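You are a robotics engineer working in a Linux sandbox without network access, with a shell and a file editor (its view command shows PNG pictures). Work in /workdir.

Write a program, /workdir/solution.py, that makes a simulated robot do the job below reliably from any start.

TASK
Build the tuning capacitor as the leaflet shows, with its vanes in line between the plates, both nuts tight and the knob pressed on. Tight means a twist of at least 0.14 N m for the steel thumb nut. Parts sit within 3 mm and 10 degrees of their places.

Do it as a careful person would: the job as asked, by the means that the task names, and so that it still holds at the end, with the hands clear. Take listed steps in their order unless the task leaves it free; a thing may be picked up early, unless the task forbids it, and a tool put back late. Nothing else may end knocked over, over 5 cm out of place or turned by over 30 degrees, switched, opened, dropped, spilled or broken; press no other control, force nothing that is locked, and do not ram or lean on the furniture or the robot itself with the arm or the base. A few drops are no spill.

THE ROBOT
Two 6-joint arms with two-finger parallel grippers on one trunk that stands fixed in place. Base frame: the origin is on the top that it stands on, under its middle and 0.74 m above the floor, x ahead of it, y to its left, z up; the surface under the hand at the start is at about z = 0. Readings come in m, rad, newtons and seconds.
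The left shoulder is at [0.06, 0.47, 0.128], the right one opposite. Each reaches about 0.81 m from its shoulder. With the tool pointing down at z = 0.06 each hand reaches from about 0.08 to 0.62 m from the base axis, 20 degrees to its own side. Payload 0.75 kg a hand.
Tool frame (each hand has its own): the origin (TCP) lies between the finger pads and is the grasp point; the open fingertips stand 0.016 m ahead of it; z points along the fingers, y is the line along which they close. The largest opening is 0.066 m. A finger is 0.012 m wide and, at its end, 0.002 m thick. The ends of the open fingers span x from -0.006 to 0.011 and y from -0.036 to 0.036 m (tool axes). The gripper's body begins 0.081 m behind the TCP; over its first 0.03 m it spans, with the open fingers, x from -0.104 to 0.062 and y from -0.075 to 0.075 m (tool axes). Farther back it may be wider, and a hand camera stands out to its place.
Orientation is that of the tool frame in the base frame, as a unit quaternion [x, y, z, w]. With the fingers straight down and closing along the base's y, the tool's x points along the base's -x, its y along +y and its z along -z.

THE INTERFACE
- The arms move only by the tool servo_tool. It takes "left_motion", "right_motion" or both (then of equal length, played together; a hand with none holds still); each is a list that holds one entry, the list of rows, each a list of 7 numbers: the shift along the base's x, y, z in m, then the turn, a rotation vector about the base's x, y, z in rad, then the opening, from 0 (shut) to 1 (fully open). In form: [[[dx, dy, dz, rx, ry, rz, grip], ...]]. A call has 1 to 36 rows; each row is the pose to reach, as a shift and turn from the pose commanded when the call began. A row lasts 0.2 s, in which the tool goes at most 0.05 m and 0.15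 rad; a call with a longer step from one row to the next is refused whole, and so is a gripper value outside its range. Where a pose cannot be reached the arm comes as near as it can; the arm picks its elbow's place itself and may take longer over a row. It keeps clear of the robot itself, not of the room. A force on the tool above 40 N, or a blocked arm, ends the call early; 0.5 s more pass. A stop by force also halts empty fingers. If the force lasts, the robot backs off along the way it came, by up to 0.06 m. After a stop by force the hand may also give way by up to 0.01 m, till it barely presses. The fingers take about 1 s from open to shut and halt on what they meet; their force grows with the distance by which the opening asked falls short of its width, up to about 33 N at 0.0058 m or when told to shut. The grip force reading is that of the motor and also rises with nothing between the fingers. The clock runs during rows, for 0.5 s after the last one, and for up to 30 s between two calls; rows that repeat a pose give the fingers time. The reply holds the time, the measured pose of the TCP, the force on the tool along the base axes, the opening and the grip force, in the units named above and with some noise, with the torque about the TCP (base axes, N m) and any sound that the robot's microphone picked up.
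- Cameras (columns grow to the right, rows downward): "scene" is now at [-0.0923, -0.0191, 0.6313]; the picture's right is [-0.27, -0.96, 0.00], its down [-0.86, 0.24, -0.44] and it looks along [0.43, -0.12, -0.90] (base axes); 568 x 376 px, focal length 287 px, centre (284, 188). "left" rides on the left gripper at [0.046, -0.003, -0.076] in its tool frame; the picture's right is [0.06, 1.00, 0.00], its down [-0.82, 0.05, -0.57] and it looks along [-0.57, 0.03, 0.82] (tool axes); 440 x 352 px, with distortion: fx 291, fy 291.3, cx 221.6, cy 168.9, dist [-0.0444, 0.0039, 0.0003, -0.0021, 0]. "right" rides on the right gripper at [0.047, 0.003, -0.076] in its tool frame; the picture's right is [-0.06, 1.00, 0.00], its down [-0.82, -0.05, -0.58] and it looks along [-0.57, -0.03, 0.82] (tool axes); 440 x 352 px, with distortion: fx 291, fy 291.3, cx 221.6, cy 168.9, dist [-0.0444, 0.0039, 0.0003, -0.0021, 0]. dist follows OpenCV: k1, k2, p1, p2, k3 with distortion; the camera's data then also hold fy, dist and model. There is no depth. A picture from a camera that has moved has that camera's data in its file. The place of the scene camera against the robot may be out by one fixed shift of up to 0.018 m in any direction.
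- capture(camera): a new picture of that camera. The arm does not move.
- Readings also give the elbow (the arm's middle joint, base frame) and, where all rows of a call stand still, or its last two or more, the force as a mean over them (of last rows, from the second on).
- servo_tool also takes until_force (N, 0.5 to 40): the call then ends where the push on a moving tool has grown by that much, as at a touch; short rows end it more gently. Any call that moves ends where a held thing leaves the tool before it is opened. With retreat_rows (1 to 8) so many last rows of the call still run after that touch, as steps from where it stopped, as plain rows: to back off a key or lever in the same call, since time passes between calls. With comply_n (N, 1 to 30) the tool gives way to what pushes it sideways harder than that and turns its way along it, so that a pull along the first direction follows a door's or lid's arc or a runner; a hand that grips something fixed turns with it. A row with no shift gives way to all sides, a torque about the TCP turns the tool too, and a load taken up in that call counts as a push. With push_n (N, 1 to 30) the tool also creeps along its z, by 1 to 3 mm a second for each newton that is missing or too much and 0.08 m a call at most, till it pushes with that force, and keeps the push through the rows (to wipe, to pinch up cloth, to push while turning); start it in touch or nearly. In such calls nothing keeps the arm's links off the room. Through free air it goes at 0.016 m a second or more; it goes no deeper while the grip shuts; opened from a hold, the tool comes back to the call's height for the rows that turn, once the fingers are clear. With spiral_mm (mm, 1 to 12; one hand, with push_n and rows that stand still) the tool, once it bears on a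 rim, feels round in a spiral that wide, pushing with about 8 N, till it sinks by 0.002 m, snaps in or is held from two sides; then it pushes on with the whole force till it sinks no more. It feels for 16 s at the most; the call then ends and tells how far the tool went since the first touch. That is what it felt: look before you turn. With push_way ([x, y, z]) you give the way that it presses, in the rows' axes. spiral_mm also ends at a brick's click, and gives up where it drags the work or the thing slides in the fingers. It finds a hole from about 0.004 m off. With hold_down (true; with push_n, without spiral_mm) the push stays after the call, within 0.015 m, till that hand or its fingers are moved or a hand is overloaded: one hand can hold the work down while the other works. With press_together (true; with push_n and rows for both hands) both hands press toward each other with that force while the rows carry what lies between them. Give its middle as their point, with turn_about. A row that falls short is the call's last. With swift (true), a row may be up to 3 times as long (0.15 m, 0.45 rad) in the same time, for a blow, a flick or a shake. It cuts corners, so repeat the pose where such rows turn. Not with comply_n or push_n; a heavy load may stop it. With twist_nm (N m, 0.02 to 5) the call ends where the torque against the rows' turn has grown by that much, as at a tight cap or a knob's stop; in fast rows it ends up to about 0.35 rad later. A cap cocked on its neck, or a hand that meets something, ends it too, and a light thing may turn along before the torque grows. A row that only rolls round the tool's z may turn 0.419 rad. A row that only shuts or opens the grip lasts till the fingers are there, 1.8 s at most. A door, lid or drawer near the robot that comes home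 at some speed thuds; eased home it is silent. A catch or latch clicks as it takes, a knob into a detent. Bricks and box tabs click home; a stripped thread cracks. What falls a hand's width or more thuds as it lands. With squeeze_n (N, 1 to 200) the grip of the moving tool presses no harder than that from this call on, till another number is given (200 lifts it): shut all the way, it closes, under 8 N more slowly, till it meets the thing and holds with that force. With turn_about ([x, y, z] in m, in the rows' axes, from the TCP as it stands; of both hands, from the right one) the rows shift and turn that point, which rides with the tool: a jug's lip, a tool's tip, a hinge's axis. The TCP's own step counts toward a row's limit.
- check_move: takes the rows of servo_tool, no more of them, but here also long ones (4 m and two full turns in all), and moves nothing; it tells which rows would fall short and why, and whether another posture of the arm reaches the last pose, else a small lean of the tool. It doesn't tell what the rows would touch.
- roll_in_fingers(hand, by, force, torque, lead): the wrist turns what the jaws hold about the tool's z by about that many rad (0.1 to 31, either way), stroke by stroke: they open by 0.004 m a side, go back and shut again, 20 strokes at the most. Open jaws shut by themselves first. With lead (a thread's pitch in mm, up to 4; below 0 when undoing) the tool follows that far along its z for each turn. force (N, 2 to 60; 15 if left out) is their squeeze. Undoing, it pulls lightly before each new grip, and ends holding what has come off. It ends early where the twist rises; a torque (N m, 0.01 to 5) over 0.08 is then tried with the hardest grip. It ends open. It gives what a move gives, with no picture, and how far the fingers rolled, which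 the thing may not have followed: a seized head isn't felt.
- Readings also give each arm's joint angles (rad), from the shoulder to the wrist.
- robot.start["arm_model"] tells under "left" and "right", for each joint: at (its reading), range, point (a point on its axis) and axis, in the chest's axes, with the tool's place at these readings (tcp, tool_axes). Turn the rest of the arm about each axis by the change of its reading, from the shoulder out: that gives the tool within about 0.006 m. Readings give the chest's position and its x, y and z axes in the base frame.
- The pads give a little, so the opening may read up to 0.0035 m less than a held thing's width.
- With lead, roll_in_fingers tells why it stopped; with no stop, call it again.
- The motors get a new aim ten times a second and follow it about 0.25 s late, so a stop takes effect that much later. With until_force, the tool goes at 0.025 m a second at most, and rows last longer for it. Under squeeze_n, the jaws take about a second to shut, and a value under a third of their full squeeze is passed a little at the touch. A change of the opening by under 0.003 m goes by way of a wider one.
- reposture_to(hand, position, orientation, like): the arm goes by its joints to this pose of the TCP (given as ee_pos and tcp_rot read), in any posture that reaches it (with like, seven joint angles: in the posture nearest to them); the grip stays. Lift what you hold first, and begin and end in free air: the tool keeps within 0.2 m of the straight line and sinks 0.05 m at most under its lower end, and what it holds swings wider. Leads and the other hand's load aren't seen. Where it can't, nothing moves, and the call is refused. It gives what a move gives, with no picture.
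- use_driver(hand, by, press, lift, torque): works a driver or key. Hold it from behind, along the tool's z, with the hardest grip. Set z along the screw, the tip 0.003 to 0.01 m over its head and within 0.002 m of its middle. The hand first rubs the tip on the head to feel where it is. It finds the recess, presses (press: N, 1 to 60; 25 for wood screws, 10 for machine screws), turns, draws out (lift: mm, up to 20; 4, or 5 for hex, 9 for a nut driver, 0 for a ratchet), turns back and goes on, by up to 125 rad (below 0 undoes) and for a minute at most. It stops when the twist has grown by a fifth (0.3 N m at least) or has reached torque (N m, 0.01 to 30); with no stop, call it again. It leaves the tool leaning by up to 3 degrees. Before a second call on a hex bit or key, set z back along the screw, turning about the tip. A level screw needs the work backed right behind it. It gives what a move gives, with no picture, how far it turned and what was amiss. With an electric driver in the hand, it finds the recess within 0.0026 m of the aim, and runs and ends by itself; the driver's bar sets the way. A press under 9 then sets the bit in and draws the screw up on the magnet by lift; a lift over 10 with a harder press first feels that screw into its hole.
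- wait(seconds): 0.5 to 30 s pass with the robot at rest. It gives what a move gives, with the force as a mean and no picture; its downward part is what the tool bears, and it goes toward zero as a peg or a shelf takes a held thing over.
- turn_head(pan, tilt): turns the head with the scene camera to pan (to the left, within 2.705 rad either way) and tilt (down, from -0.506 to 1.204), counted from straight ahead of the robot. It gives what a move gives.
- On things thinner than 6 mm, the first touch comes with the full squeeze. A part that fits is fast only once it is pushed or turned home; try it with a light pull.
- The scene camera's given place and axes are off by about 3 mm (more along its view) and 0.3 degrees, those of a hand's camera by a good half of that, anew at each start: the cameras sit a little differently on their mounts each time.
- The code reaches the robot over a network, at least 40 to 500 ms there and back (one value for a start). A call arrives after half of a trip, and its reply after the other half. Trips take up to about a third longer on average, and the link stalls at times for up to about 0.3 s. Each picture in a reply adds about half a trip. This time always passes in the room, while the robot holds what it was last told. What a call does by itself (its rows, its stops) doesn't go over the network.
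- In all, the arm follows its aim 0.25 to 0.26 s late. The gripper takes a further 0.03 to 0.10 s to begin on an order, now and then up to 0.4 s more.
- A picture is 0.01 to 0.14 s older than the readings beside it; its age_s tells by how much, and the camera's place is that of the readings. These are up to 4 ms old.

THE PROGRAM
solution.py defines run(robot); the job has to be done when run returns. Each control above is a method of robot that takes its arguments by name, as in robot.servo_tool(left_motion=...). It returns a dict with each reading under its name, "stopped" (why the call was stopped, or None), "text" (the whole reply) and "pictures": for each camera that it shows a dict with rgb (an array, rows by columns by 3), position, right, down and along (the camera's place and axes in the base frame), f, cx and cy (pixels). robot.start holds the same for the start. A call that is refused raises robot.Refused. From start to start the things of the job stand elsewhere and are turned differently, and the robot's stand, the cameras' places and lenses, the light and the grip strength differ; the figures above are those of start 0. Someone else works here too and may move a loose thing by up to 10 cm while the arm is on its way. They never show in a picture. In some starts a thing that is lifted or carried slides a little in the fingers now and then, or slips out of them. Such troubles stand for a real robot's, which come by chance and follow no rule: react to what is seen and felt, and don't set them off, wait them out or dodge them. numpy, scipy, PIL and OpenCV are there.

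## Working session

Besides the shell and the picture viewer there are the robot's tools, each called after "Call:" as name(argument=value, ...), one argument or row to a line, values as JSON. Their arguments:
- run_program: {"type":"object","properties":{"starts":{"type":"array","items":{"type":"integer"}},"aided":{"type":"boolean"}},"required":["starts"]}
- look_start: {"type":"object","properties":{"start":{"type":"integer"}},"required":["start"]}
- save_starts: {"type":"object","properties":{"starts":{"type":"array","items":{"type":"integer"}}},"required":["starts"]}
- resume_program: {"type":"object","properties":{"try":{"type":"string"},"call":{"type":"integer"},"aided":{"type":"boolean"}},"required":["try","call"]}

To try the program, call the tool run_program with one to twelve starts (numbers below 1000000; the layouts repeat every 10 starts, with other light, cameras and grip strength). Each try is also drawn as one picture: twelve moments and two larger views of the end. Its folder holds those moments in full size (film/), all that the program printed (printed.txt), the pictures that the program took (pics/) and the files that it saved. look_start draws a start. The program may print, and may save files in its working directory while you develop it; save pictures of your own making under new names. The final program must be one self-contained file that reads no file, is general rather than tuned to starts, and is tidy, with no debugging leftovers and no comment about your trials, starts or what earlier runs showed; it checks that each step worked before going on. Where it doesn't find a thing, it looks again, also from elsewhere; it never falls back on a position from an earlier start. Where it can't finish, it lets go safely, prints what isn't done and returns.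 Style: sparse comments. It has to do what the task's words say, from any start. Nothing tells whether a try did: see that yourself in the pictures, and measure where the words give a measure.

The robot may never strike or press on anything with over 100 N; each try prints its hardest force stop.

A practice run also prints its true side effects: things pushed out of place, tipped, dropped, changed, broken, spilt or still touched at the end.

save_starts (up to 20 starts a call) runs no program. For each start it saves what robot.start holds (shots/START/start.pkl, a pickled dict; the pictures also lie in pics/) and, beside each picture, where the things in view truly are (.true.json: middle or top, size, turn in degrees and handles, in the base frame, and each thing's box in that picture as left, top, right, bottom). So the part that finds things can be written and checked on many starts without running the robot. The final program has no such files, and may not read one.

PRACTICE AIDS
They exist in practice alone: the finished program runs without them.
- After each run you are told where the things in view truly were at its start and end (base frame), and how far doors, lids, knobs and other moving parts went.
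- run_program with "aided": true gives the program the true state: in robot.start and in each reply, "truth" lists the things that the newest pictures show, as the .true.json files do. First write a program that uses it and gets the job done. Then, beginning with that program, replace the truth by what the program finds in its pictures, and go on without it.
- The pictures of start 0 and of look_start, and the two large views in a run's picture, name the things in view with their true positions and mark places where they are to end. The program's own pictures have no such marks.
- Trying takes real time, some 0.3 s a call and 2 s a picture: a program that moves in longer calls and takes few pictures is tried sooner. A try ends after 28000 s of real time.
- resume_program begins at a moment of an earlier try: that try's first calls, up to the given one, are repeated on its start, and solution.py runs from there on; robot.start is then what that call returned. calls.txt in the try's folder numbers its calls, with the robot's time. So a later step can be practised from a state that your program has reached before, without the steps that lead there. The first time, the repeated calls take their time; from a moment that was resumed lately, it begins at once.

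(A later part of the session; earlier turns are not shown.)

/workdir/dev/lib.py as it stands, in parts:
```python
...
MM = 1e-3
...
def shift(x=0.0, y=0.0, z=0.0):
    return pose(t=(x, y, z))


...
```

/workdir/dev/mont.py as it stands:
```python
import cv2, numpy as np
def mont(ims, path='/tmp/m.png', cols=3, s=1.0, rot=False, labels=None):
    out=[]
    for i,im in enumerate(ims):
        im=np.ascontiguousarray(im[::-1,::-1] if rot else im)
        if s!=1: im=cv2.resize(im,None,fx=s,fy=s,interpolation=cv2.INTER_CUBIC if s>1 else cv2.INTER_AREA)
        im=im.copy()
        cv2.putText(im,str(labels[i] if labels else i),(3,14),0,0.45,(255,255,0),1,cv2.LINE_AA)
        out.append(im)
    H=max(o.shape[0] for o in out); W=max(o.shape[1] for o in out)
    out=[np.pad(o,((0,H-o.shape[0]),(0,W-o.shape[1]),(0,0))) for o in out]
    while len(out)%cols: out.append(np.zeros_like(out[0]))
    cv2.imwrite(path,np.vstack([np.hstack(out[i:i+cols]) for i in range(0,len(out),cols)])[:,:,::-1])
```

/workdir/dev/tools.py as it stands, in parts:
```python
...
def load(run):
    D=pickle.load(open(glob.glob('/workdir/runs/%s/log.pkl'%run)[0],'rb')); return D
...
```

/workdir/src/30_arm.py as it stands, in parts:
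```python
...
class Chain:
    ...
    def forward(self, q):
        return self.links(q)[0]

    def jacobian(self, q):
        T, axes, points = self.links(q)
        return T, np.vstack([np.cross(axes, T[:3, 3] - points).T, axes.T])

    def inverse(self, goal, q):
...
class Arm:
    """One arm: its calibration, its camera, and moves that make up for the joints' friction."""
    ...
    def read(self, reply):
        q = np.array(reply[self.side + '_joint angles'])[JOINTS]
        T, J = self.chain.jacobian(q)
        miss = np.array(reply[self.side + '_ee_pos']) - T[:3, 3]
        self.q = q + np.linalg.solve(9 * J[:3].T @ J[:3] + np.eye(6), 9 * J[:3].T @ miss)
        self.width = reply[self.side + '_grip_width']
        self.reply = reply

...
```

```bash
cd /workdir && cat -s runs/007_start0/printed.txt | cut -c1-200; cat runs/007_start0/*.txt | grep -i -n "foot\|base" | head -5
```

```text
[1 4s]    move z 259.4 miss [ -1.97  -0.98   9.41 -22.15   6.75   5.88] F [ 7.7 -4.7  5.5]
[7 20s]    move z 192.1 miss [ 2.39  0.31 -7.9  17.    1.31 -3.7 ] F [-2.7 17.7 -8.3]
[8 20s]   cal v3 True 0.87 n447 cost 2.6 top moved [ 3.73  3.39 -5.31]
[10 25s]   cal v4 True 0.91 n379 cost 1.2 top moved [-0.35  0.13  0.63]
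[12 33s]   cal v5 True 0.90 n416 cost 0.4 top moved [ 0.01 -0.16  0.21]
[14 37s]   cal v6 True 0.85 n445 cost 0.6 top moved [-0.19 -0.12  0.08]
[15 42s]    move z 158.4 miss [ 0.87 -0.13 -6.56 15.97 -9.45 -2.8 ] F [-0.4  4.6  1.6]
[16 42s]   cal v7 True 0.88 n421 cost 1.6 top moved [ 0.01 -0.2   0.1 ]
[17 47s]    move z 262.2 miss [ -1.37  -1.16  12.16 -13.03 -20.56   5.45] F [ 6.7 -4.8  5.9]
[18 51s]    move z 194.6 miss [  1.53   0.31  -5.43 -10.99  11.89  -2.6 ] F [ -3.  -12.2  -4.9]
[19 51s]   cal v8 True 0.84 n444 cost 2.4 top moved [-4.17  3.83 -0.26]
[21 55s]   cal v9 True 0.84 n418 cost 3.9 top moved [-0.33 -0.26  1.43]
[23 63s]   cal v10 True 0.91 n414 cost 0.9 top moved [-0.34  0.56  0.13]
[24 68s]    move z 181.3 miss [  1.42  -1.2    6.26 -14.44 -11.77  -5.83] F [6.4 9.2 5.2]
[25 68s]   cal v11 True 0.83 n444 cost 2.7 top moved [-0.48  0.07 -0.14]
[27 71s]   cal v12 True 0.83 n421 cost 2.0 top moved [ 0.37 -0.06  0.04]
[27 71s]   cal v3 True 0.87 n446 cost 0.0 top moved [-0.03  0.04 -0.24]
[27 71s]   cal v4 True 0.90 n379 cost 0.5 top moved [-0.02 -0.16  0.36]
[27 71s]   cal v5 True 0.91 n416 cost 0.4 top moved [0.21 0.22 0.04]
[27 71s]   cal v6 True 0.85 n445 cost 0.5 top moved [-0.31  0.22 -0.06]
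[27 71s]   cal v7 True 0.88 n421 cost 0.6 top moved [-0.01 -0.12  0.09]
[27 71s]   cal v8 True 0.83 n444 cost 0.0 top moved [ 0.78  0.53 -0.25]
[27 71s]   cal v9 True 0.84 n418 cost 0.7 top moved [0.07 0.18 0.47]
[27 71s]   cal v10 True 0.91 n414 cost 0.2 top moved [-0.1   0.03  0.02]
[27 71s]   cal v11 True 0.85 n443 cost 1.9 top moved [-0.24  0.16  0.08]
[27 71s]   cal v12 True 0.83 n421 cost 1.2 top moved [ 0.25 -0.13  0.02]
[27 71s] [197.23 -67.67   9.04   0.24  -0.28  -9.64] [ -1.52  -7.36  -0.27  30.43 -44.74  -3.13  -6.07  -0.56   7.97   0.23  -0.09   0.02   0.97   1.46  -0.  ] [-20.28 -14.41  12.67  11.11  -8.96 -14.
[28 77s]    move z 255.9 miss [  1.16   1.43   5.86   8.88 -13.48   2.84] F [ 0.2  2.  -8.2]
[29 77s] survey plate(100,141,1.00) plate(180,140,1.00) plate(340,139,1.00) plate(260,140,1.00) end plate(336,-68,1.00) vane(94,-304,1.00) vane(182,-305,0.98) vane(270,-306,0.97) knob(100,-121,1.00) s
[29 77s] STEP shaft
[30 77s] check every row is in reach
[34 106s]    move z 163.2 miss [ 1.8  -1.89 -5.31 -8.78 13.72 -0.61] F [-9.4 -9.  -3.4]
[35 106s]   approach v14 right [ 335.94 -201.2     9.  ] ('shaft', np.float32(0.82), array([ 332.45, -197.84,    9.01]), 88)
[38 112s]   refine v15 0.73 n51 [ 332.84 -197.14    7.8 ] by [ 0.72 -0.36 -1.21  2.43  0.87 -4.48]
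[40 114s]   refine v16 0.73 n134 [ 332.71 -197.02    7.79] by [ 0.11  0.13 -0.01  0.26 -2.4   7.42]
[43 119s]    settle n=2 miss 0.92 dz 0.9
[44 121s]    settle n=0 miss 0.72 dz 0.4
[45 122s]    jaws 7.0 force 32.6
[46 122s]   held v17 0.82 w7.0 at [ 2.02 -0.32 76.44] by [ -0.17  -0.32  -0.09   5.63   3.41 -32.07] in foot [ 136.53 -128.66   -1.09]
[51 137s]   held v18 0.71 w7.0 at [ 1.94 -0.44 76.45] by [-0.08 -0.12  0.   -0.75 -1.24  0.67] in foot [-19.04  -5.17  49.72]
[51 137s]   cal v18 True 0.81 n230 cost 2.1 top moved [-0.33  0.05  0.16]
[53 139s]   held v19 0.73 w7.0 at [ 1.89 -0.5  76.45] by [-0.05 -0.06  0.01  0.44 -2.06  1.82] in foot [-17.93  -2.25  29.97]
[53 139s]   cal v19 True 0.85 n190 cost 7.4 top moved [-0.36 -0.33  0.05]
[56 144s]    settle n=3 miss 0.21 dz -0.4
[57 146s]    move z 107.1 miss [ 0.18 -0.37  1.5   2.27 -0.8  -0.44] F [2.6 4.7 6.5]
[58 146s]   held v20 0.74 w7.0 at [ 1.86 -0.61 76.44] by [-0.03 -0.11 -0.02  1.86  0.41  0.99] in foot [-17.03  -0.3   21.44]
[59 148s]    move z 93.8 miss [ 0.29 -0.58  1.71  4.23 -1.59 -1.64] F [1.8 3.4 6.7]
[60 148s]   held v21 0.72 w7.0 at [ 1.83 -0.38 76.43] by [-0.03  0.24 -0.   -3.78 -0.69  2.49] in foot [-16.8   -0.03   8.13]
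[61 150s]    jaws 13.9 force 0.2
[64 153s]   cal v22 True 0.85 n382 cost 0.3 top moved [-0.01  0.05 -0.02]
[64 153s] STEP plate
[69 160s]    move z 259.8 miss [-0.11  0.62  9.78 22.76 13.89 -6.09] F [ 1.1  0.6 -6.6]
[71 167s]   approach v23 left [100.53 141.26  18.99] ('plate', np.float32(1.0), array([100.16, 141.06,  18.64]), -1)
[74 172s]   refine v24 0.94 n79 [100.29 141.34  18.55] by [ 0.13  0.29 -0.09  2.19 -0.45  0.73]
[76 174s]   refine v25 0.95 n73 [100.02 141.31  18.33] by [-0.27 -0.04 -0.22  0.02  0.12  0.21]
[79 178s]    settle n=2 miss 0.94 dz 0.3
[80 180s]    settle n=0 miss 1.10 dz 0.5
[81 181s]    jaws 42.0 force 32.9
[82 181s]   held v26 0.90 w42.0 at [35.15  5.69 13.44] by [  0.92  -0.81  -0.02   1.53   1.98 -22.89] in foot [-100.02  206.33    9.04]
[85 188s]   held v27 0.84 w42.1 at [35.25  5.58 13.41] by [ 0.1  -0.11 -0.04 -1.29  0.26  0.99] in foot [ 11.74   1.08 131.97]
[85 188s]   cal v27 False 1.00 n15 cost 0.1 top moved [ 0.07 -0.02 -0.02]
[86 190s]    move z 132.7 miss [-0.87  0.31 -8.84 12.49  1.09 -0.77] F [  7.3 -25.6   3.8]
[87 190s]   held v28 0.86 w42.1 at [35.34  5.57 13.38] by [ 0.09 -0.01 -0.03 -0.27 -0.17 -1.24] in foot [ 10.19  -0.02 109.81]
[87 190s]   cal v28 False 1.00 n13 cost 0.0 top moved [ 0.03 -0.02 -0.01]
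[92 198s]    settle n=5 miss 0.33 dz 0.6
[93 200s]    move z 127.0 miss [ 0.35  1.33 -2.48  4.18  0.98 -0.85] F [  3.8 -13.3   2.4]
[94 200s]   held v29 0.79 w42.1 at [35.45  5.6  13.34] by [ 0.11  0.04 -0.03 -0.97 -0.66  2.49] in foot [ 10.83   0.81 104.76]
[95 202s]    move z 108.7 miss [-0.29  1.11  1.28 -1.86 -0.41 -3.78] F [ 2.8 -7.4  4.9]
[96 202s]   held v30 0.86 w42.1 at [35.51  5.59 13.28] by [ 0.06 -0.02 -0.06 -0.77 -1.55  0.17] in foot [10.65  0.81 86.47]
[97 204s]    move z 89.8 miss [-0.54  1.47  4.45 -9.85 -4.32  0.84] F [ 2.9 -6.8  5.1]
[98 204s]   held v31 0.83 w42.1 at [35.54  5.6  13.26] by [ 0.04  0.01 -0.02  0.18 -0.18  0.38] in foot [10.28  0.65 67.8 ]
[99 207s]    move z 69.6 miss [ -0.52   1.14   6.3  -21.34  -6.19   4.26] F [ 1.9 -7.5  5. ]
[100 207s]   held v32 0.63 w42.1 at [35.98  5.42 13.38] by [ 0.43 -0.17  0.12 -0.05 10.6  -2.17] in foot [10.76  0.1  48.03]
Traceback (most recent call last):
  File "solution.py", line 1341, in run
    try: go(robot)
         ~~^^^^^^^
  File "solution.py", line 1356, in go
    h.insert(arm, seat)
    ~~~~~~~~^^^^^^^^^^^
  File "solution.py", line 1232, in insert
    raise Trouble(f'the {seat.kind.name} sticks')
<run_path>.Trouble: the plate sticks
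real 420.635422706604 cpu 42.393343266

139:[46 122s]   held v17 0.82 w7.0 at [ 2.02 -0.32 76.44] by [ -0.17  -0.32  -0.09   5.63   3.41 -32.07] in foot [ 136.53 -128.66   -1.09]
140:[51 137s]   held v18 0.71 w7.0 at [ 1.94 -0.44 76.45] by [-0.08 -0.12  0.   -0.75 -1.24  0.67] in foot [-19.04  -5.17  49.72]
142:[53 139s]   held v19 0.73 w7.0 at [ 1.89 -0.5  76.45] by [-0.05 -0.06  0.01  0.44 -2.06  1.82] in foot [-17.93  -2.25  29.97]
146:[58 146s]   held v20 0.74 w7.0 at [ 1.86 -0.61 76.44] by [-0.03 -0.11 -0.02  1.86  0.41  0.99] in foot [-17.03  -0.3   21.44]
148:[60 148s]   held v21 0.72 w7.0 at [ 1.83 -0.38 76.43] by [-0.03  0.24 -0.   -3.78 -0.69  2.49] in foot [-16.8   -0.03   8.13]
```

View /workdir/runs/007_start0/film.png

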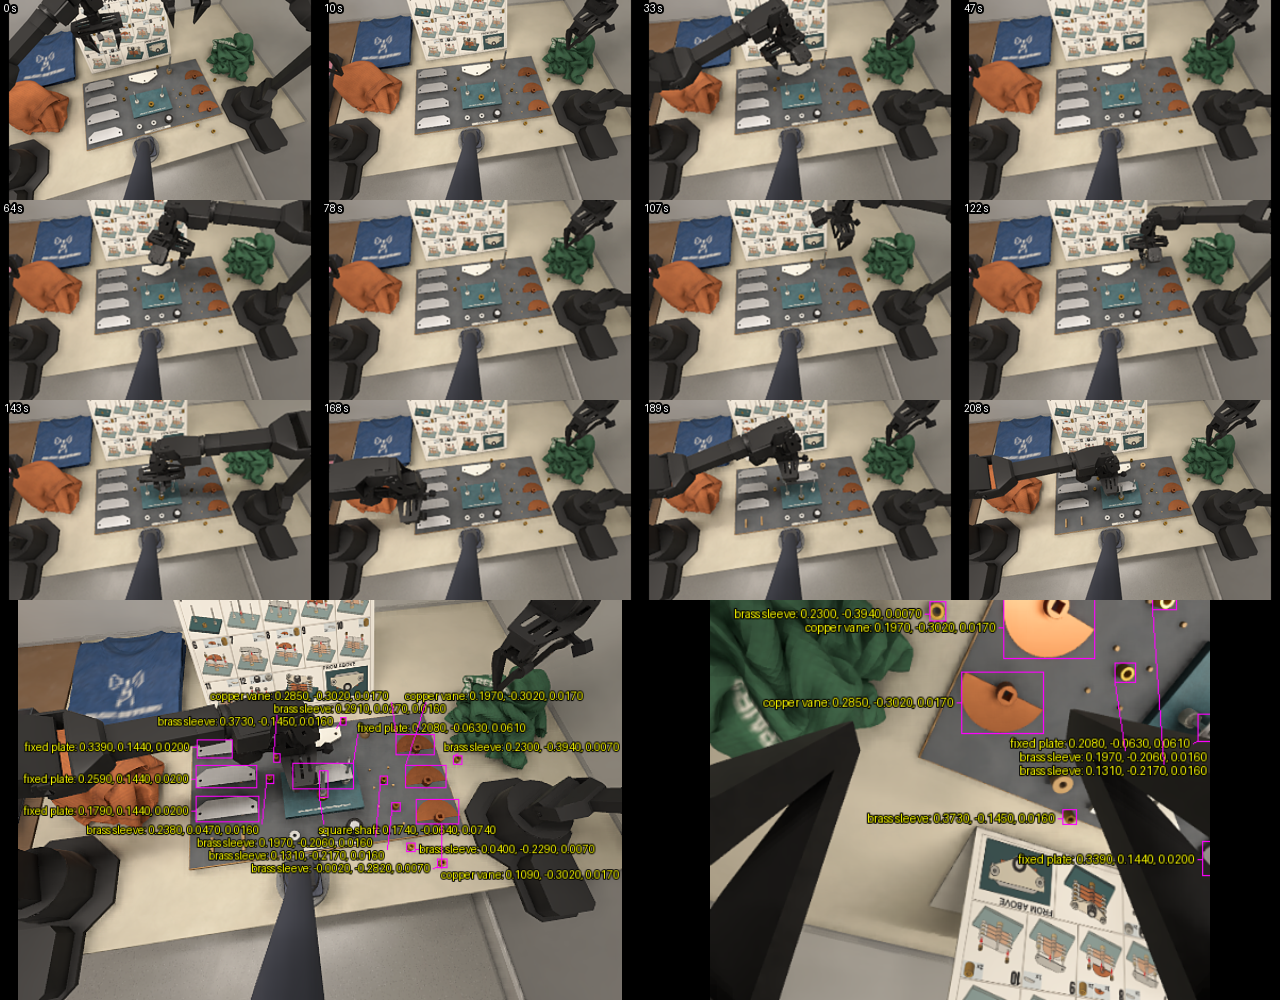

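```bash
cd /workdir && cat dev/tools.py && cat > dev/an6.py <<'E'
import sys,pickle,numpy as np
np.set_printoptions(precision=1, suppress=True, linewidth=220)
D=pickle.load(open(f'runs/{sys.argv[1]}/log.pkl','rb'))
a,b=int(sys.argv[2]),int(sys.argv[3])
f=lambda v:' '.join('%6.1f'%x for x in v)
for m in D['moves']:
    if a<=m['call']<=b:
        p=m['path']; last=p[-1]-(p[-3] if len(p)>2 else m['q0'])
        print(m['call'],m['side'][0],'C' if m['kw'].get('contact') else ' ','n%2d'%len(p),'d',f((p[-1]-m['q0'])[:5]*1e3),'| end',''.join('+' if x>0 else '-' for x in last[:5]),'late',f((m['q']-p[-1])[:5]*1e3),'| xyz',f(m['miss'][:3]*1e3),'F',f(m['F']))
E
ls runs/007_start0; python3 dev/an6.py 007_start0 64 100; python3 dev/an6.py 007_start3 40 100
```

```text
import sys,pickle,glob,os; sys.path.insert(0,'/workdir/dev')
exec(''.join(open(f).read() for f in sorted(glob.glob('/workdir/src/*.py'))))
from mont import mont
np.set_printoptions(precision=2,suppress=True,linewidth=190)
def draw(v,model,T,s=2,im=None,col=(255,0,255)):
    if im is None:
        im=(255*(v.rgb/255.)**0.75).astype(np.uint8)
        im=cv2.resize(im,None,fx=s,fy=s,interpolation=cv2.INTER_CUBIC)
    E=shown_edges(model,T); uv,n,ok=across(v,T,E)
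    for p in uv[ok]: cv2.circle(im,tuple(int(x) for x in np.rint((p+0.5)*s-0.5)),1 if s>2 else 0,col,-1)
    return im
def view_of(d):
    T=d['T']
    v=View(dict(rgb=cv2.imdecode(d['png'],1),f=d['f'][0],fy=d['f'][1],cx=d['c'][0]+.5,cy=d['c'][1]+.5,dist=d['dist'],right=T[:3,0],down=T[:3,1],along=T[:3,2],position=T[:3,3]))
    v.__dict__.update({k:d[k] for k in d if k not in('png','f','c','dist','T')})
    if 'hand' in d and d['hand'] is not None:
        for hull in Fingers(d['width']).hulls(): v.hide(act(d['hand'],hull),3)
    return v
def load(run):
    D=pickle.load(open(glob.glob('/workdir/runs/%s/log.pkl'%run)[0],'rb')); return D
def rect(v,T,a,b,s=5,grid=10):
    xs,ys=np.meshgrid(np.arange(-a,a,1/s),np.arange(b,-b,-1/s))
    uv=v.project(act(T,np.stack([xs,ys,0*xs],-1)*MM))
    im=(255*(v.sample(uv).clip(0,255)/255.)**.7).astype(np.uint8)
    for k in range(-int(a//grid),int(a//grid)+1):
        for j in range(-int(b//grid),int(b//grid)+1):
            cv2.circle(im,(int((k*grid+a)*s),int((b-j*grid)*s)),2 if k==0 or j==0 else 1,(0,255,0),-1)
    return im
def bundle(make,p0,views,Tws,sig=None,its=(5,3,2,1.5,1.5,1.5),loc=None,show=True):
    """views: list of lists (one per world pose)."""
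    names=list(p0); p=np.array([p0[k] for k in names],float); p00=p.copy()
    sig=np.array([(sig or {}).get(k,1.0) for k in names])
    loc=np.sqrt(np.diag(spread(.25,.25,.15,.15) if loc is None else loc))
    flat=[(g,v) for g,vs in enumerate(views) for v in vs]
    Tws=list(Tws); dl=np.zeros((len(flat),6)); n=len(p); G=len(Tws); N=n+6*G+6*len(flat)
    for reach in its:
        M=make(**dict(zip(names,p))); Ms=[make(**dict(zip(names,p+1e-3*e))) for e in np.eye(n)]
        H=np.zeros((N,N)); b=np.zeros(N); res=[]
        for k,(g,v) in enumerate(flat):
            T=inv(v.T)@Tws[g]@exp6(dl[k]); eye=inv(T)[:3,3]
            A=M.edges(eye); on=A[:,6]>0; uv,nr,ok=across(v,T,A); on&=ok
            if on.sum()<5: continue
            f,w=find_edges(v,uv[on],nr[on],reach); r=((f-uv[on])*nr[on]).sum(1)
            J=np.zeros((on.sum(),N))
            for i,m in enumerate(Ms):
                B=m.edges(eye)
                if len(B)==len(A): J[:,i]=((v.px(act(T,B[on,:3]))-uv[on])*nr[on]).sum(1)/1e-3
            for i,d in enumerate(np.eye(6)*1e-5):
                J[:,n+6*g+i]=J[:,n+6*G+6*k+i]=((v.px(act(T@exp6(d),A[on,:3]))-uv[on])*nr[on]).sum(1)/1e-5
            u=w/(1+(r/max(.35,reach/4))**2)/.4
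            H+=(J.T*u)@J; b+=J.T@(u*r); res.append((w*(abs(r)<.8)).mean())
        W=np.r_[sig**-2,np.tile(np.r_[[.02]*3,.003,.003,.1]**-2,G),np.tile(loc**-2,len(flat))]
        b-=W*np.r_[p-p00,np.zeros(6*G),dl.ravel()]; H+=np.diag(W)
        x=np.linalg.solve(H,b); p+=x[:n]; dl+=x[n+6*G:].reshape(-1,6)
        Tws=[T@exp6(x[n+6*g:n+6*g+6]) for g,T in enumerate(Tws)]
    sd=np.sqrt(np.diag(np.linalg.inv(H)))[:n]
    if show:
        print(' '.join('%s=%.2f(%.2f)'%t for t in zip(names,p,sd))); print('scores',np.array(res)); print('poses',[log6(T)*1e3 for T in Tws]); print('local rms',dl.std(0)*1e3)
    M=make(**dict(zip(names,p)))
    return M,[(v,inv(v.T)@Tws[g]@exp6(dl[k])) for k,(g,v) in enumerate(flat)]
def crop(v,M,T,s=4,half=60):
    im=draw(v,M,T,s); c=v.px(act(T,M.corners())).mean(0)
    im=np.pad(im,((half*s,half*s),(half*s,half*s),(0,0))); x,y=(c.clip(0,[v.w,v.h])*s).astype(int)
    return im[y:y+2*half*s,x:x+2*half*s]
calls.txt
film
film.png
log.pkl
pics
printed.txt
solution.py
69 r   n17 d -855.3 -733.8  484.3   -3.1  274.1 | end --++- late  -24.4    6.0  -36.5   26.9   32.6 | xyz   -0.1    0.6    9.8 F    1.1    0.6   -6.6
70 l   n32 d  933.9  513.0 -142.5    0.2 -344.6 | end +++-- late   -4.9   20.8  -14.3   -0.2   19.8 | xyz    1.8   -0.4   -2.8 F   -1.3   10.4   -2.3
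73 l   n12 d   -6.9   66.1  348.4    0.5 -440.2 | end ++++- late    1.4   -6.7    7.1   -5.7   11.3 | xyz   -0.2    4.4    0.4 F    0.5   -1.5    6.1
75 l   n 2 d  -10.4  -36.9   48.5    5.6  -20.7 | end --++- late   -2.3    0.4   -3.9   -4.6   -0.3 | xyz    1.7   -1.2    0.8 F    1.1  -12.6   -1.1
77 l   n 2 d    1.4   17.8   15.9    4.4  -29.7 | end ++++- late    4.0   -0.4    3.3    6.4   -0.8 | xyz   -2.3    0.7   -0.6 F   -0.7   -1.1    6.6
78 l   n 2 d   -4.0    0.4   -3.3   -6.4    0.8 | end -+--+ late   -5.1    0.0   -1.0   -4.7   -2.5 | xyz    2.4   -0.5    0.2 F   -2.1    6.2   -4.1
79 l   n 2 d    5.1   -0.0    1.0    4.7    2.5 | end +-+++ late   -1.0   -0.4   -0.9    0.4   -2.3 | xyz    0.4   -0.8    0.3 F    0.5   -3.1   -3.6
80 l   n 2 d    1.0   21.3   12.8   -0.4  -30.6 | end +++-- late    3.6   -1.8    0.2    0.1    1.2 | xyz   -1.1   -0.0    0.5 F    0.5   -2.9    6.4
83 l   n 7 d    0.0 -212.3 -272.9    0.2  485.2 | end ---++ late   -4.6    4.8   -6.3    0.2   -8.0 | xyz    1.9   -3.2    0.4 F    0.5   -1.5   -8.9
84 l   n15 d -142.5  813.0 -1120.9    1.8  316.9 | end --+-- late   -3.8    6.1    4.3    5.1    2.5 | xyz    0.6    1.3   -4.5 F    6.5  -18.4    5.5
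86 l   n 3 d    4.2  -13.9   68.8   -5.7  -68.1 | end +-+-- late    2.4    8.9   13.9   -2.6  -10.6 | xyz   -0.9    0.3   -8.8 F    7.3  -25.6    3.8
88 l   n 3 d   -2.7  -11.5   -5.6    2.9    4.7 | end ---++ late   -0.8    9.5   -8.9   -0.1    3.5 | xyz    0.8   -0.9   -2.3 F    1.0   -6.5   -5.3
89 l   n 2 d    0.8   -9.5    8.9    0.1   -3.5 | end +-++- late    0.8    5.7   -1.8   -0.3   -3.5 | xyz   -0.0   -1.2   -2.5 F    4.6  -13.6    0.4
90 l   n 2 d   -0.8   -5.7    1.8    0.3    3.5 | end --+++ late    0.8    2.5    0.3   -2.3    3.7 | xyz   -0.2    0.7   -1.4 F    3.4  -13.7   -2.4
91 l   n 2 d   -0.8   -2.5   -0.3    2.3   -3.7 | end ---+- late    0.5    1.8    0.1   -2.4    1.9 | xyz    0.1    0.4   -1.0 F   -0.3    0.2   -6.0
92 l   n 2 d   -0.5   -1.8   -0.1    2.4   -1.9 | end ---+- late    0.8    0.5   -2.9   -2.3    1.5 | xyz    0.1   -0.2    0.6 F    2.4  -11.1   -0.8
93 l C n 4 d   -0.8   -0.6   39.7    2.3  -38.2 | end -+++- late   -1.3   -1.2   10.4   -0.3   -4.9 | xyz    0.3    1.3   -2.5 F    3.8  -13.3    2.4
95 l C n 4 d    0.4    4.2   59.0    0.0  -67.8 | end ++++- late   -0.2   -7.2    8.4    0.2   -3.1 | xyz   -0.3    1.1    1.3 F    2.8   -7.4    4.9
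97 l C n 4 d   -0.1   15.6   51.3    0.4  -67.1 | end -+++- late    0.6  -18.2   17.2   -1.3   -9.6 | xyz   -0.5    1.5    4.5 F    2.9   -6.8    5.1
99 l C n 5 d   -1.3   33.3   30.5    0.9  -52.5 | end -+++- late    0.2  -27.8   28.3    0.3  -22.7 | xyz   -0.5    1.1    6.3 F    1.9   -7.5    5.0
41 l   n 2 d    1.4   16.9   14.6    4.2  -30.3 | end ++++- late    3.2   -0.1    2.6   -2.5   -3.9 | xyz   -0.6    0.1   -0.6 F    0.7   -1.2    5.7
42 l   n 2 d   -3.2   21.3    9.3    2.5  -29.2 | end -+++- late    3.1   -3.9    1.3   -2.5    1.2 | xyz   -0.6    0.3    0.8 F    0.9   -2.5    6.8
45 l   n 7 d    0.0 -213.6 -272.8    0.8  486.7 | end ---++ late    2.2    5.9   -8.2    0.9    3.6 | xyz   -0.5   -1.8    0.7 F   -1.6   -1.1   -8.8
46 l   n15 d -149.2  808.4 -1102.9    0.7  286.3 | end +-++- late   -2.4    6.2    8.7    3.3  -11.4 | xyz    0.9   -0.7   -5.9 F    5.2  -18.4    5.9
48 l   n 3 d    3.1  -14.0   65.8   -2.3  -55.9 | end +-+-- late    1.9    9.8   -4.9    1.5    1.3 | xyz   -1.0   -1.2   -3.7 F    7.9  -21.4    4.7
50 l   n 2 d   -1.3  -12.9   13.6   -1.5   -7.9 | end --+-- late    0.3    9.0   -7.4    2.1    4.2 | xyz   -0.4   -0.9   -2.5 F    4.9  -12.7    0.3
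51 l   n 2 d   -0.3   -9.0    7.4   -2.1   -4.2 | end --+-- late    0.4    6.1    2.1    0.2   -4.8 | xyz   -0.0   -0.6   -3.8 F    8.7  -27.0    5.2
52 l   n 2 d   -0.4   -6.1   -2.1   -0.2    4.8 | end ----+ late    2.1    1.9    2.2    0.1    0.9 | xyz   -1.3    0.2   -1.7 F    4.9  -12.9   -1.7
53 l   n 2 d   -2.1   -1.9   -2.2   -0.1   -0.9 | end ----- late    2.1    1.6    0.2    0.1    1.1 | xyz   -1.1   -0.1   -0.9 F   -1.1    0.6   -7.4
54 l   n 2 d   -2.1   -1.6   -0.2   -0.1   -1.1 | end ----- late    0.5    0.2    0.6    0.2    2.1 | xyz   -0.4    0.4   -0.3 F    1.5   -4.3   -3.6
55 l   n 2 d   -0.5   -0.2   -0.6   -0.2   -2.1 | end ----- late    0.3   -0.1    2.4    0.2   -2.9 | xyz   -0.2   -0.2   -0.6 F    2.4   -9.5    2.9
56 l C n 4 d   -0.3    0.7   33.4   -0.2  -33.4 | end -++-- late    0.2   -1.4    8.1    2.1   -1.7 | xyz   -0.9    1.2   -1.7 F    3.8  -11.5    2.0
58 l C n 4 d    0.6    5.1   58.8   -2.7  -70.0 | end +++-- late   -0.1   -7.4   15.5    5.3   -6.4 | xyz   -1.6    1.7   -0.7 F    1.4   -4.7    2.3
60 l C n 4 d    0.5   18.9   38.9   -4.6  -59.5 | end +++-- late    1.7  -16.0   12.7    4.0   -2.0 | xyz   -2.2    1.5    4.6 F    0.9   -4.8    5.3
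62 l C n 5 d   -0.7   33.5   31.3   -3.7  -59.1 | end -++-- late    2.5  -25.5   24.5    2.0  -13.7 | xyz   -2.3    1.6    6.1 F   -3.4    2.8    3.0
```

```bash
cd /workdir && cat dev/mont.py && cat >> dev/tools.py <<'E'
def show(run,ids,s=1.5,cols=3,marks=True):
    D=load(run) if isinstance(run,str) else run; ims=[]
    for i in ids:
        d=D['views'][i]; im=(255*(cv2.imdecode(d['png'],1)/255.)**.8).astype(np.uint8)
        im=cv2.resize(im,None,fx=s,fy=s,interpolation=cv2.INTER_CUBIC)
        for F in d['fits'] if marks else ():
            for p in F['uv']: cv2.circle(im,tuple(int(x) for x in np.rint((p+.5)*s-.5)),0 if s<2.5 else 1,(255,0,255) if F['label']=='held' else (0,255,0),-1)
        cv2.putText(im,'v%d %s'%(i,d['tag']),(5,16),0,.55,(255,255,0),1); ims.append(im)
    h=max(i.shape[0] for i in ims); w=max(i.shape[1] for i in ims)
    ims=[np.pad(i,((0,h-i.shape[0]),(0,w-i.shape[1]),(0,0))) for i in ims]; ims+=[ims[0]*0]*(-len(ims)%cols)
    cv2.imwrite('/tmp/m.png',np.vstack([np.hstack(ims[k:k+cols]) for k in range(0,len(ims),cols)])[...,::-1])
E
cat > dev/show.py <<'E'
exec(open('/workdir/dev/tools.py').read())
a=sys.argv; show(a[1],[int(x) for x in a[2].split(',')],float(a[3]) if len(a)>3 else 1.2,int(a[4]) if len(a)>4 else 3, len(a)<6)
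E
python3 dev/show.py 007_start0 26,27,28,30,31,32 1.2 3; cat dev/exp3.py; ls runs/006*
```

```text
import cv2, numpy as np
def mont(ims, path='/tmp/m.png', cols=3, s=1.0, rot=False, labels=None):
    out=[]
    for i,im in enumerate(ims):
        im=np.ascontiguousarray(im[::-1,::-1] if rot else im)
        if s!=1: im=cv2.resize(im,None,fx=s,fy=s,interpolation=cv2.INTER_CUBIC if s>1 else cv2.INTER_AREA)
        im=im.copy()
        cv2.putText(im,str(labels[i] if labels else i),(3,14),0,0.45,(255,255,0),1,cv2.LINE_AA)
        out.append(im)
    H=max(o.shape[0] for o in out); W=max(o.shape[1] for o in out)
    out=[np.pad(o,((0,H-o.shape[0]),(0,W-o.shape[1]),(0,0))) for o in out]
    while len(out)%cols: out.append(np.zeros_like(out[0]))
    cv2.imwrite(path,np.vstack([np.hstack(out[i:i+cols]) for i in range(0,len(out),cols)])[:,:,::-1])
def run(robot):
    robot = _wrap_robot(robot)
    try: go(robot)
    finally: dump()
def P(x, y, z, yaw=0.0, tilt=0.0): return shift(x, y, z) @ spin(yaw) @ pitch(-tilt) @ DOWN
def go(robot):
    L, R = arms = [Arm(robot, 'left'), Arm(robot, 'right')]
    L.move(P(.25, .3, .22)); R.move(P(.25, -.25, .22))
    R.move(P(.2, -.12, .19, 1.57))
    log = DEV['raw'] = []
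    cmd = np.zeros(3)
    def step(tag, pts, **kw):
        nonlocal cmd
        if pts is None: r = robot.wait(seconds=1.0)
        else:
            r = robot.servo_tool(right_motion=[[[*(np.array(p) * MM), 0, 0, 0, 1.0] for p in pts]], **kw)
            cmd = cmd + np.array(pts[-1])
        R.read(r)
        log.append(dict(tag=tag, cmd=cmd.copy(), pos=np.array(r['right_ee_pos']), q=R.q, rawq=r['right_joint angles'], F=r['right_wrist_force'], t=r['t'], stop=r['stopped']))
    for k in range(6): step('zero', [(0, 0, 0)])
    step('zero', None)
    for sgn in (1, -1):
        for k in range(26): step('x', [(.5 * sgn, 0, 0)])
    for sgn in (-1, 1):
        for k in range(20): step('z', [(0, 0, 1. * sgn)])
    for k in range(12):
        step('bf', [(0, 0, 8 * (-1) ** k), (0, 0, 16 * (-1) ** k), (0, 0, 20 * (-1) ** k)])
        if k > 7: step('wait', None)
    for k in range(10):
        step('bfslow', [(0, 0, z * (-1) ** k) for z in range(2, 21, 2)])
    for k in range(10):
        step('loop', [(0, 0, z) for z in (10, 20, 20, 12, 6, 2, 0)])
    for k in range(10):
        step('dith', [tuple(np.array([1, .7, 2]) * a) for a in (7, 7, -6, -6, 5, 5, -4, -4, 3, 3, -2, -2, 1, 1, 0)])
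    for k in range(8):
        step('uf', [(0, 0, z * (-1) ** k) for z in (10, 20)], until_force=30)
    for k in range(12):
        step('bfx', [(z * (-1) ** k, 0, 0) for z in (8, 16, 20, 20)])
runs/006_start0:
calls.txt
film
film.png
log.pkl
pics
printed.txt
solution.py

runs/006_start1:
calls.txt
film
film.png
log.pkl
pics
printed.txt
solution.py
```

View /tmp/m.png

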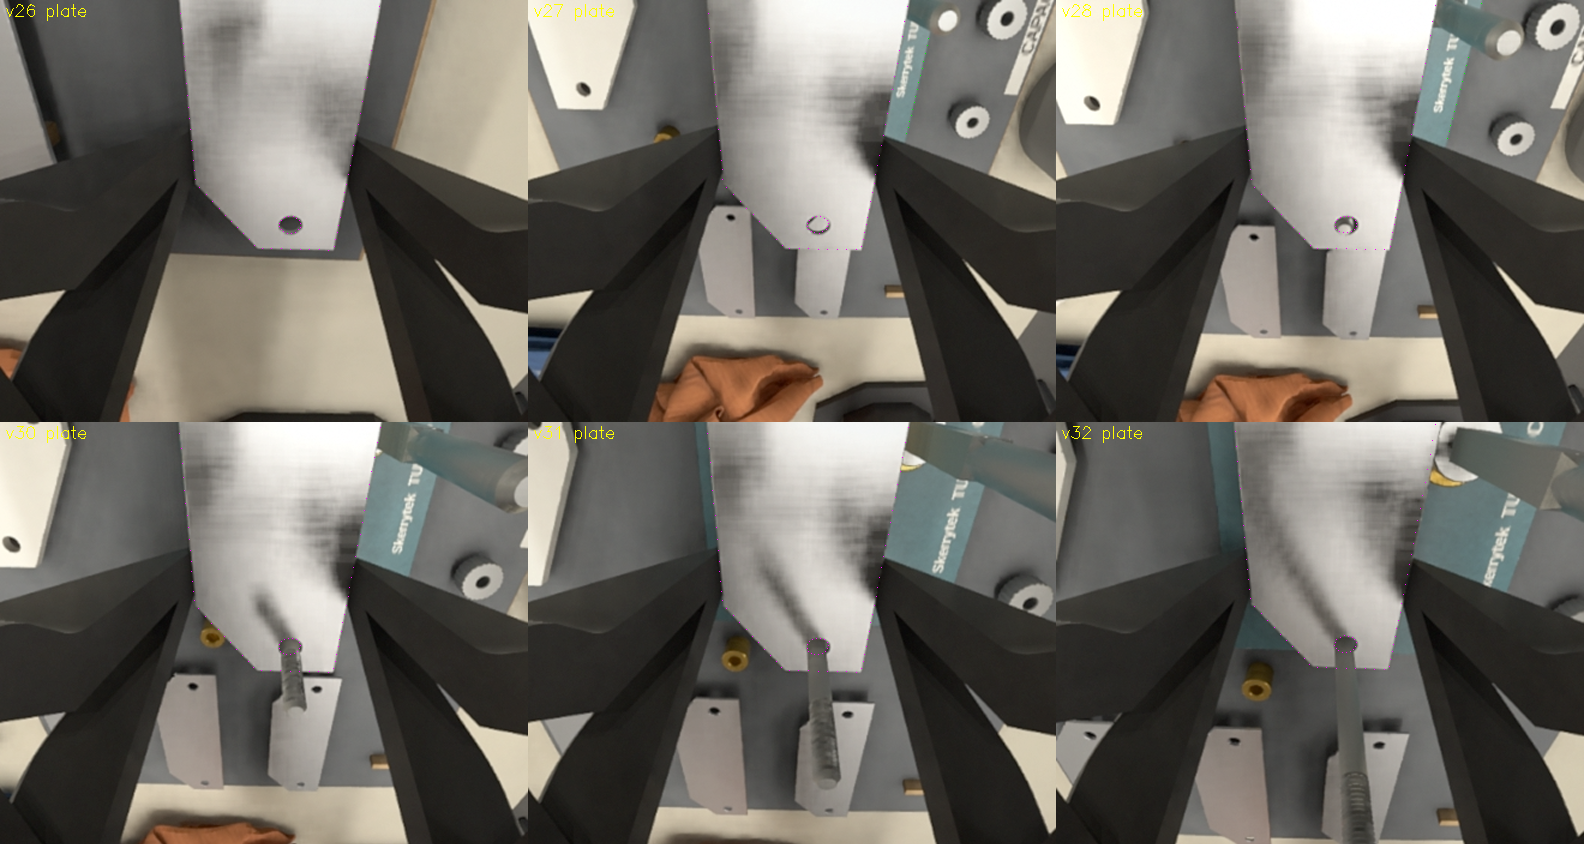

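```bash
cd /workdir && head -c 900 runs/007_start0/calls.txt; cat > dev/an7.py <<'E'
exec(open('/workdir/dev/tools.py').read())
S=pickle.load(open('shots/0/start.pkl','rb'))
class Rb: start=S
A=Arm(Rb,'right')
D=load('006_start0'); R=D['raw']
T0=A.chain.forward(R[0]['q'])
rows=[]
for r in R:
    T,J=A.chain.jacobian(r['q'])
    qc=A.chain.inverse(shift(*(r['cmd']*MM))@T0,r['q'])
    rows.append(np.r_[(qc-r['q'])*1e3,J[:3].T@np.array(r['F']),r['F']])
X=np.array(rows)
for j in range(5):
    B=np.c_[X[:,12:15],np.ones(len(X))]; c=np.linalg.lstsq(B,X[:,j],rcond=None)[0]
    B2=np.c_[X[:,6+j],np.ones(len(X))]; c2=np.linalg.lstsq(B2,X[:,j],rcond=None)[0]
    print(j,'sd',X[:,j].std().round(2),'F fit',c,(X[:,j]-B@c).std().round(2),'tau fit',c2,(X[:,j]-B2@c2).std().round(2), 'J',J[:3,j])
for r,x in list(zip(R,X))[:8]+list(zip(R,X))[59:118]: print(r['tag'],r['cmd'][2],(r['pos']-R[0]['pos'])*1e3,'lead',x[[0,1,2,4]],'tau',x[[6,7,8,10]],x[12:])
E
python3 dev/an7.py
```

```text
1 4.3 s servo_tool
2 4.6 s capture
3 8.2 s servo_tool
4 8.4 s capture
5 10.0 s turn_head
6 10.2 s capture
7 20.8 s servo_tool
8 21.0 s capture
9 25.3 s servo_tool
10 25.6 s capture
11 33.2 s servo_tool
12 33.5 s capture
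13 37.9 s servo_tool
14 38.1 s capture
15 42.0 s servo_tool
16 42.2 s capture
17 47.5 s servo_tool
18 51.0 s servo_tool
19 51.3 s capture
20 55.7 s servo_tool
21 55.9 s capture
22 63.6 s servo_tool
23 63.8 s capture
24 68.3 s servo_tool
25 68.5 s capture
26 71.8 s servo_tool
27 72.1 s capture
28 77.9 s servo_tool
29 78.1 s capture
30 101.7 s check_move
31 102.0 s check_move
32 102.3 s check_move
33 102.6 s check_move
34 106.3 s servo_tool
35 106.6 s capture
36 107.3 s check_move
37 112.4 s servo_tool
38 112.6 s capture
39 114.4 s servo_tool
40 114.7 s capture
41 117.1 s servo_tool
42 118.4 s servo_tool
43 119.8 s servo_tool
44 121.5 s servo_tool
45 122.5 s servo_tool
46 10 sd 2.19 F fit [ 1.46 -0.54 -0.05 -4.03] 1.62 tau fit [-4.46 -4.11] 1.68 J [-0.35  0.14  0.  ]
1 sd 7.19 F fit [ -0.89  -1.42   2.18 -11.87] 2.47 tau fit [  0.1  -11.71] 7.19 J [ 0.02  0.05 -0.38]
2 sd 7.35 F fit [ 0.72 -0.2   1.1   8.24] 3.38 tau fit [-1.89  8.25] 3.68 J [-0.09 -0.22 -0.29]
3 sd 0.26 F fit [ 0.04  0.   -0.02 -0.54] 0.24 tau fit [-0.3  -0.55] 0.25 J [-0.18  0.08  0.  ]
4 sd 3.83 F fit [-0.04  0.09 -0.7  -1.28] 2.28 tau fit [ 1.54 -1.23] 2.86 J [-0.08 -0.18  0.01]
zero 0.0 [0. 0. 0.] lead [0. 0. 0. 0.] tau [-0.09  1.11  4.48  2.55] [ -4.6 -12.   -4.9]
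zero 0.0 [-0.2  0.4 -0.1] lead [-0.43 -1.54  1.03 -1.53] tau [-0.39  1.29  4.5   2.46] [ -3.7 -11.9  -5.3]
zero 0.0 [-0.1  0.7  0. ] lead [-0.46 -2.04  2.52 -1.61] tau [-0.11  1.01  4.36  2.52] [ -4.5 -11.9  -4.6]
zero 0.0 [-0.1  0.9  0.2] lead [-0.55 -1.9   2.85 -1.46] tau [-0.3   0.67  3.71  2.25] [ -3.5 -10.8  -3.5]
zero 0.0 [-0.1  1.   0.5] lead [-0.6  -2.04  4.28 -1.79] tau [-0.09  0.71  3.5   2.08] [-3.7 -9.8 -3.5]
zero 0.0 [-0.1  1.2  0.6] lead [-0.7  -2.03  4.53 -1.62] tau [0.02 0.56 3.41 2.1 ] [-4.  -9.8 -3.1]
zero 0.0 [0.  1.4 0.8] lead [-0.68 -3.39  6.45 -2.04] tau [-0.3   0.05  2.16  1.5 ] [-2.1 -7.3 -1.3]
x 0.0 [0.  1.5 0.7] lead [-1.94 -2.94  5.67 -1.74] tau [-0.02  0.58  2.75  1.62] [-3.  -7.6 -2.8]
z -1.0 [ 0.   3.9 -3.6] lead [ -2.41 -18.77  15.55  -5.35] tau [-0.44 -1.22 -3.9  -2.09] [5.  9.4 4.7]
z -2.0 [-0.1  4.  -4.1] lead [ -2.58 -18.3   16.56  -6.47] tau [-0.13 -1.27 -4.12 -2.22] [ 4.5 10.3  4.9]
z -3.0 [-0.1  3.5 -6. ] lead [ -2.34 -17.04  12.1   -2.81] tau [-0.46 -1.23 -3.96 -2.12] [5.1 9.5 4.7]
z -4.0 [-0.1  3.5 -6.2] lead [ -3.36 -16.28  13.46  -4.83] tau [-0.13 -2.01 -4.09 -1.78] [3.7 8.3 6.5]
z -5.0 [-0.1  3.8 -7.6] lead [ -3.5  -15.77  11.39  -0.99] tau [-0.27 -1.54 -3.87 -1.88] [4.2 8.6 5.3]
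z -6.0 [-0.4  3.2 -9.3] lead [ -3.57 -15.44   8.77  -0.44] tau [ 0.13 -1.56 -4.31 -2.18] [ 3.8 10.4  5.5]
z -7.0 [-0.4  3.3 -9.5] lead [ -3.62 -14.59   9.98  -1.56] tau [-0.17 -1.41 -3.96 -2.01] [4.2 9.3 5. ]
z -8.0 [ -0.4   3.4 -10.1] lead [ -3.67 -14.1   10.71  -1.8 ] tau [-0.49 -1.72 -3.99 -1.86] [4.7 8.3 5.7]
z -9.0 [ -0.5   3.3 -10.3] lead [ -3.74 -13.33  12.07  -4.75] tau [ 0.02 -1.6  -3.47 -1.56] [2.9 7.4 5.2]
z -10.0 [ -0.6   3.3 -10.7] lead [ -3.86 -13.07  14.09  -6.34] tau [-0.38 -1.5  -3.79 -1.84] [4.4 8.3 5.1]
z -11.0 [ -0.6   3.5 -11.9] lead [ -3.96 -12.88  13.52  -4.58] tau [-0.36 -1.19 -3.45 -1.78] [4.2 8.  4.2]
z -12.0 [ -0.3   3.9 -12.6] lead [ -3.8  -12.01  13.02  -2.43] tau [-0.13 -1.51 -2.9  -1.22] [2.6 5.6 4.7]
z -13.0 [ -0.4   3.8 -12.8] lead [ -3.87 -11.65  15.44  -5.75] tau [-0.01 -1.4  -2.81 -1.21] [2.3 5.7 4.4]
z -14.0 [ -0.6   3.6 -13.8] lead [ -4.01 -11.07  14.74  -5.26] tau [-0.17 -1.8  -3.51 -1.48] [3.2 6.8 5.6]
z -15.0 [ -0.8   3.8 -14.4] lead [ -4.35 -10.08  14.3   -5.08] tau [-0.21 -2.21 -3.68 -1.38] [3.1 6.3 6.6]
z -16.0 [ -0.7   3.6 -16.1] lead [-4.14 -9.62 11.52 -1.55] tau [ 0.16 -1.93 -3.39 -1.32] [2.1 6.4 5.8]
z -17.0 [ -0.7   3.5 -16.5] lead [-4.09 -8.82 12.3  -2.79] tau [ 0.18 -1.74 -2.96 -1.13] [1.7 5.5 5.2]
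z -18.0 [ -0.5   3.5 -17.1] lead [-3.85 -8.99 14.59 -5.83] tau [-0.04 -2.03 -3.31 -1.22] [2.4 5.7 6. ]
z -19.0 [ -0.3   3.9 -17.5] lead [-3.81 -8.35 15.85 -4.32] tau [-0.03 -1.72 -2.34 -0.7 ] [1.4 3.3 4.9]
z -20.0 [ -0.5   3.4 -18.8] lead [-3.8  -7.28 12.96 -3.44] tau [-0.39 -1.76 -2.99 -1.14] [3.1 5.  5.2]
z -19.0 [ -0.6   3.3 -19.1] lead [-3.88 -8.18 10.02 -0.3 ] tau [ 0.18 -1.7  -2.78 -1.02] [1.5 5.  5. ]
z -18.0 [ -0.6   3.1 -19.3] lead [-3.78 -8.93  7.08  2.77] tau [-0.3   0.11 -0.43 -0.36] [ 1.4  1.4 -0.1]
z -17.0 [ -0.6   3.1 -19.3] lead [-3.78 -9.29  3.9   6.19] tau [ 0.15  0.23  0.13 -0.03] [-0.3  0.3 -0.6]
z -16.0 [ -1.    2.5 -19.3] lead [-3.96 -9.93  1.34  5.49] tau [0.37 1.21 1.78 0.58] [-2.  -2.4 -3.5]
z -15.0 [ -1.5   1.3 -19.3] lead [ -3.98 -10.81  -0.69   1.62] tau [0.16 1.98 3.67 1.49] [-3.2 -6.9 -6. ]
z -14.0 [ -1.4   1.4 -19. ] lead [ -3.91 -11.07  -3.02   4.91] tau [0.22 2.02 3.96 1.67] [-3.7 -7.7 -6.2]
z -13.0 [ -1.3   1.6 -18.4] lead [ -3.88 -11.55  -3.77   7.05] tau [-0.07  1.61  3.04  1.25] [-2.2 -6.  -4.9]
z -12.0 [ -1.3   1.7 -16.8] lead [ -3.93 -11.96  -1.35   4.28] tau [-0.04  1.81  4.06  1.85] [-3.4 -8.8 -5.8]
z -11.0 [ -1.4   1.6 -16.5] lead [ -4.   -12.61  -2.67   6.13] tau [-0.05  2.2   3.53  1.27] [-2.3 -6.1 -6.5]
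z -10.0 [ -1.5   1.5 -16. ] lead [ -4.07 -13.54  -2.9    3.93] tau [0.76 2.39 4.08 1.54] [-4.8 -6.6 -7.2]
z -9.0 [ -1.2   1.9 -14.6] lead [ -3.9  -13.6   -1.95   4.39] tau [0.07 2.56 4.57 1.8 ] [-3.6 -8.5 -7.8]
z -8.0 [ -1.3   1.7 -13.3] lead [ -3.92 -14.29   0.28   2.  ] tau [-0.15  2.12  4.04  1.67] [-2.8 -8.1 -6.6]
z -7.0 [ -1.1   2.3 -11.9] lead [ -3.97 -14.3    1.18   3.43] tau [0.26 2.33 4.05 1.57] [-3.6 -7.2 -7.1]
z -6.0 [ -1.    2.3 -11.5] lead [ -3.85 -14.98   0.23   4.64] tau [0.54 2.45 4.08 1.52] [-4.2 -6.7 -7.4]
z -5.0 [ -1.1   2.3 -10.7] lead [ -3.97 -15.46   0.22   4.71] tau [0.02 2.09 3.86 1.56] [-3.  -7.4 -6.5]
z -4.0 [-1.1  2.  -9.5] lead [ -3.83 -15.87   1.38   1.89] tau [-0.28  2.3   3.65  1.3 ] [-1.8 -6.5 -6.9]
z -3.0 [-1.   1.9 -8.9] lead [ -3.66 -16.34   0.64   2.18] tau [-0.27  2.43  4.03  1.49] [-2.2 -7.4 -7.4]
z -2.0 [-0.9  2.1 -8.6] lead [ -3.63 -16.97  -0.8    3.79] tau [0.06 2.22 3.33 1.11] [-2.3 -5.3 -6.6]
z -1.0 [-1.  2. -7.] lead [ -3.7  -17.08   0.95   0.26] tau [-0.05  2.47  4.18  1.58] [-2.9 -7.6 -7.6]
z 0.0 [-1.   2.1 -6.7] lead [ -3.75 -17.62  -0.47   3.16] tau [-0.22  2.5   3.61  1.15] [-1.7 -5.8 -7.4]
bf 20.0 [-0.9  2.2 10.7] lead [ -3.66 -22.19  -2.93   2.64] tau [0.24 2.74 3.16 0.7 ] [-2.  -3.3 -7.9]
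bf 0.0 [ 0.1  4.6 -0.4] lead [ -3.65 -16.2   19.7   -6.11] tau [ 0.41 -1.93 -3.44 -1.37] [1.6 6.9 6.1]
bf 20.0 [-0.7  2.8 10.6] lead [ -3.72 -22.3   -2.96   5.69] tau [0.42 2.73 3.35 0.85] [-2.7 -3.8 -8. ]
bf 0.0 [-0.2  3.6 -2.5] lead [ -3.52 -16.13  12.5   -2.28] tau [-0.46 -1.37 -3.76 -1.9 ] [4.7 8.5 5. ]
bf 20.0 [-0.9  2.5 11.9] lead [ -3.81 -21.37  -0.63   2.39] tau [0.14 3.07 3.6  0.83] [-2.  -4.  -8.9]
bf 0.0 [-0.2  4.  -0.8] lead [ -3.71 -15.98  17.84  -7.13] tau [-0.14 -1.54 -3.57 -1.68] [3.5 7.8 5.3]
bf 20.0 [-1.   1.9 10.5] lead [ -3.64 -21.57  -4.88   4.33] tau [-0.41  2.74  2.85  0.48] [ 0.  -2.9 -7.7]
bf 0.0 [-0.7  3.7 -1.5] lead [ -4.16 -14.53  14.01  -5.7 ] tau [ 0.12 -1.4  -3.79 -1.91] [3.3 9.1 5.1]
bf 20.0 [-0.8  3.5 12. ] lead [ -4.18 -20.84   0.51   5.61] tau [-0.19  1.99  3.74  1.55] [-2.5 -7.6 -6.7]
wait 20.0 [-0.5  4.  12.8] lead [ -4.06 -20.45   2.22   5.9 ] tau [0.02 1.91 3.39 1.34] [-2.6 -6.4 -6.3]
bf 0.0 [-0.5  4.5  0.3] lead [ -4.31 -14.27  19.65  -7.1 ] tau [ 0.13 -1.74 -3.62 -1.61] [2.7 7.7 5.8]
wait 0.0 [-0.5  4.3 -0.1] lead [ -4.22 -14.21  18.06  -6.84] tau [-0.26 -1.58 -3.01 -1.26] [3.  5.7 5.1]
bf 20.0 [-1.   3.3 13.2] lead [ -4.32 -19.86   2.29   2.61] tau [-0.09  2.52  3.82  1.31] [-2.3 -6.4 -7.9]
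wait 20.0 [-0.9  3.5 13.6] lead [ -4.29 -19.96   3.94   2.42] tau [-0.07  2.02  3.17  1.13] [-2.  -5.5 -6.4]
bf 0.0 [-0.7  5.3  1.3] lead [ -5.95 -13.9   21.96  -8.37] tau [-0.07 -1.89 -3.37 -1.35] [2.7 6.3 6. ]
wait 0.0 [-0.8  5.1  0.9] lead [ -5.98 -14.03  21.08  -6.93] tau [-0.46 -1.49 -2.43 -0.9 ] [2.8 3.8 4.6]
bfslow 20.0 [-1.7  3.3 13.2] lead [ -6.17 -19.72   2.04   2.36] tau [-0.13  2.43  3.68  1.26] [-2.1 -6.2 -7.6]
bfslow 0.0 [-0.6  4.  -0.8] lead [ -4.19 -13.64  14.44  -3.89] tau [ 0.09 -1.99 -3.59 -1.44] [2.5 6.9 6.3]
bfslow 20.0 [-1.2  2.8 12.3] lead [ -4.31 -19.73  -0.98   4.35] tau [0.42 2.53 3.8  1.28] [-3.5 -5.8 -7.9]
```

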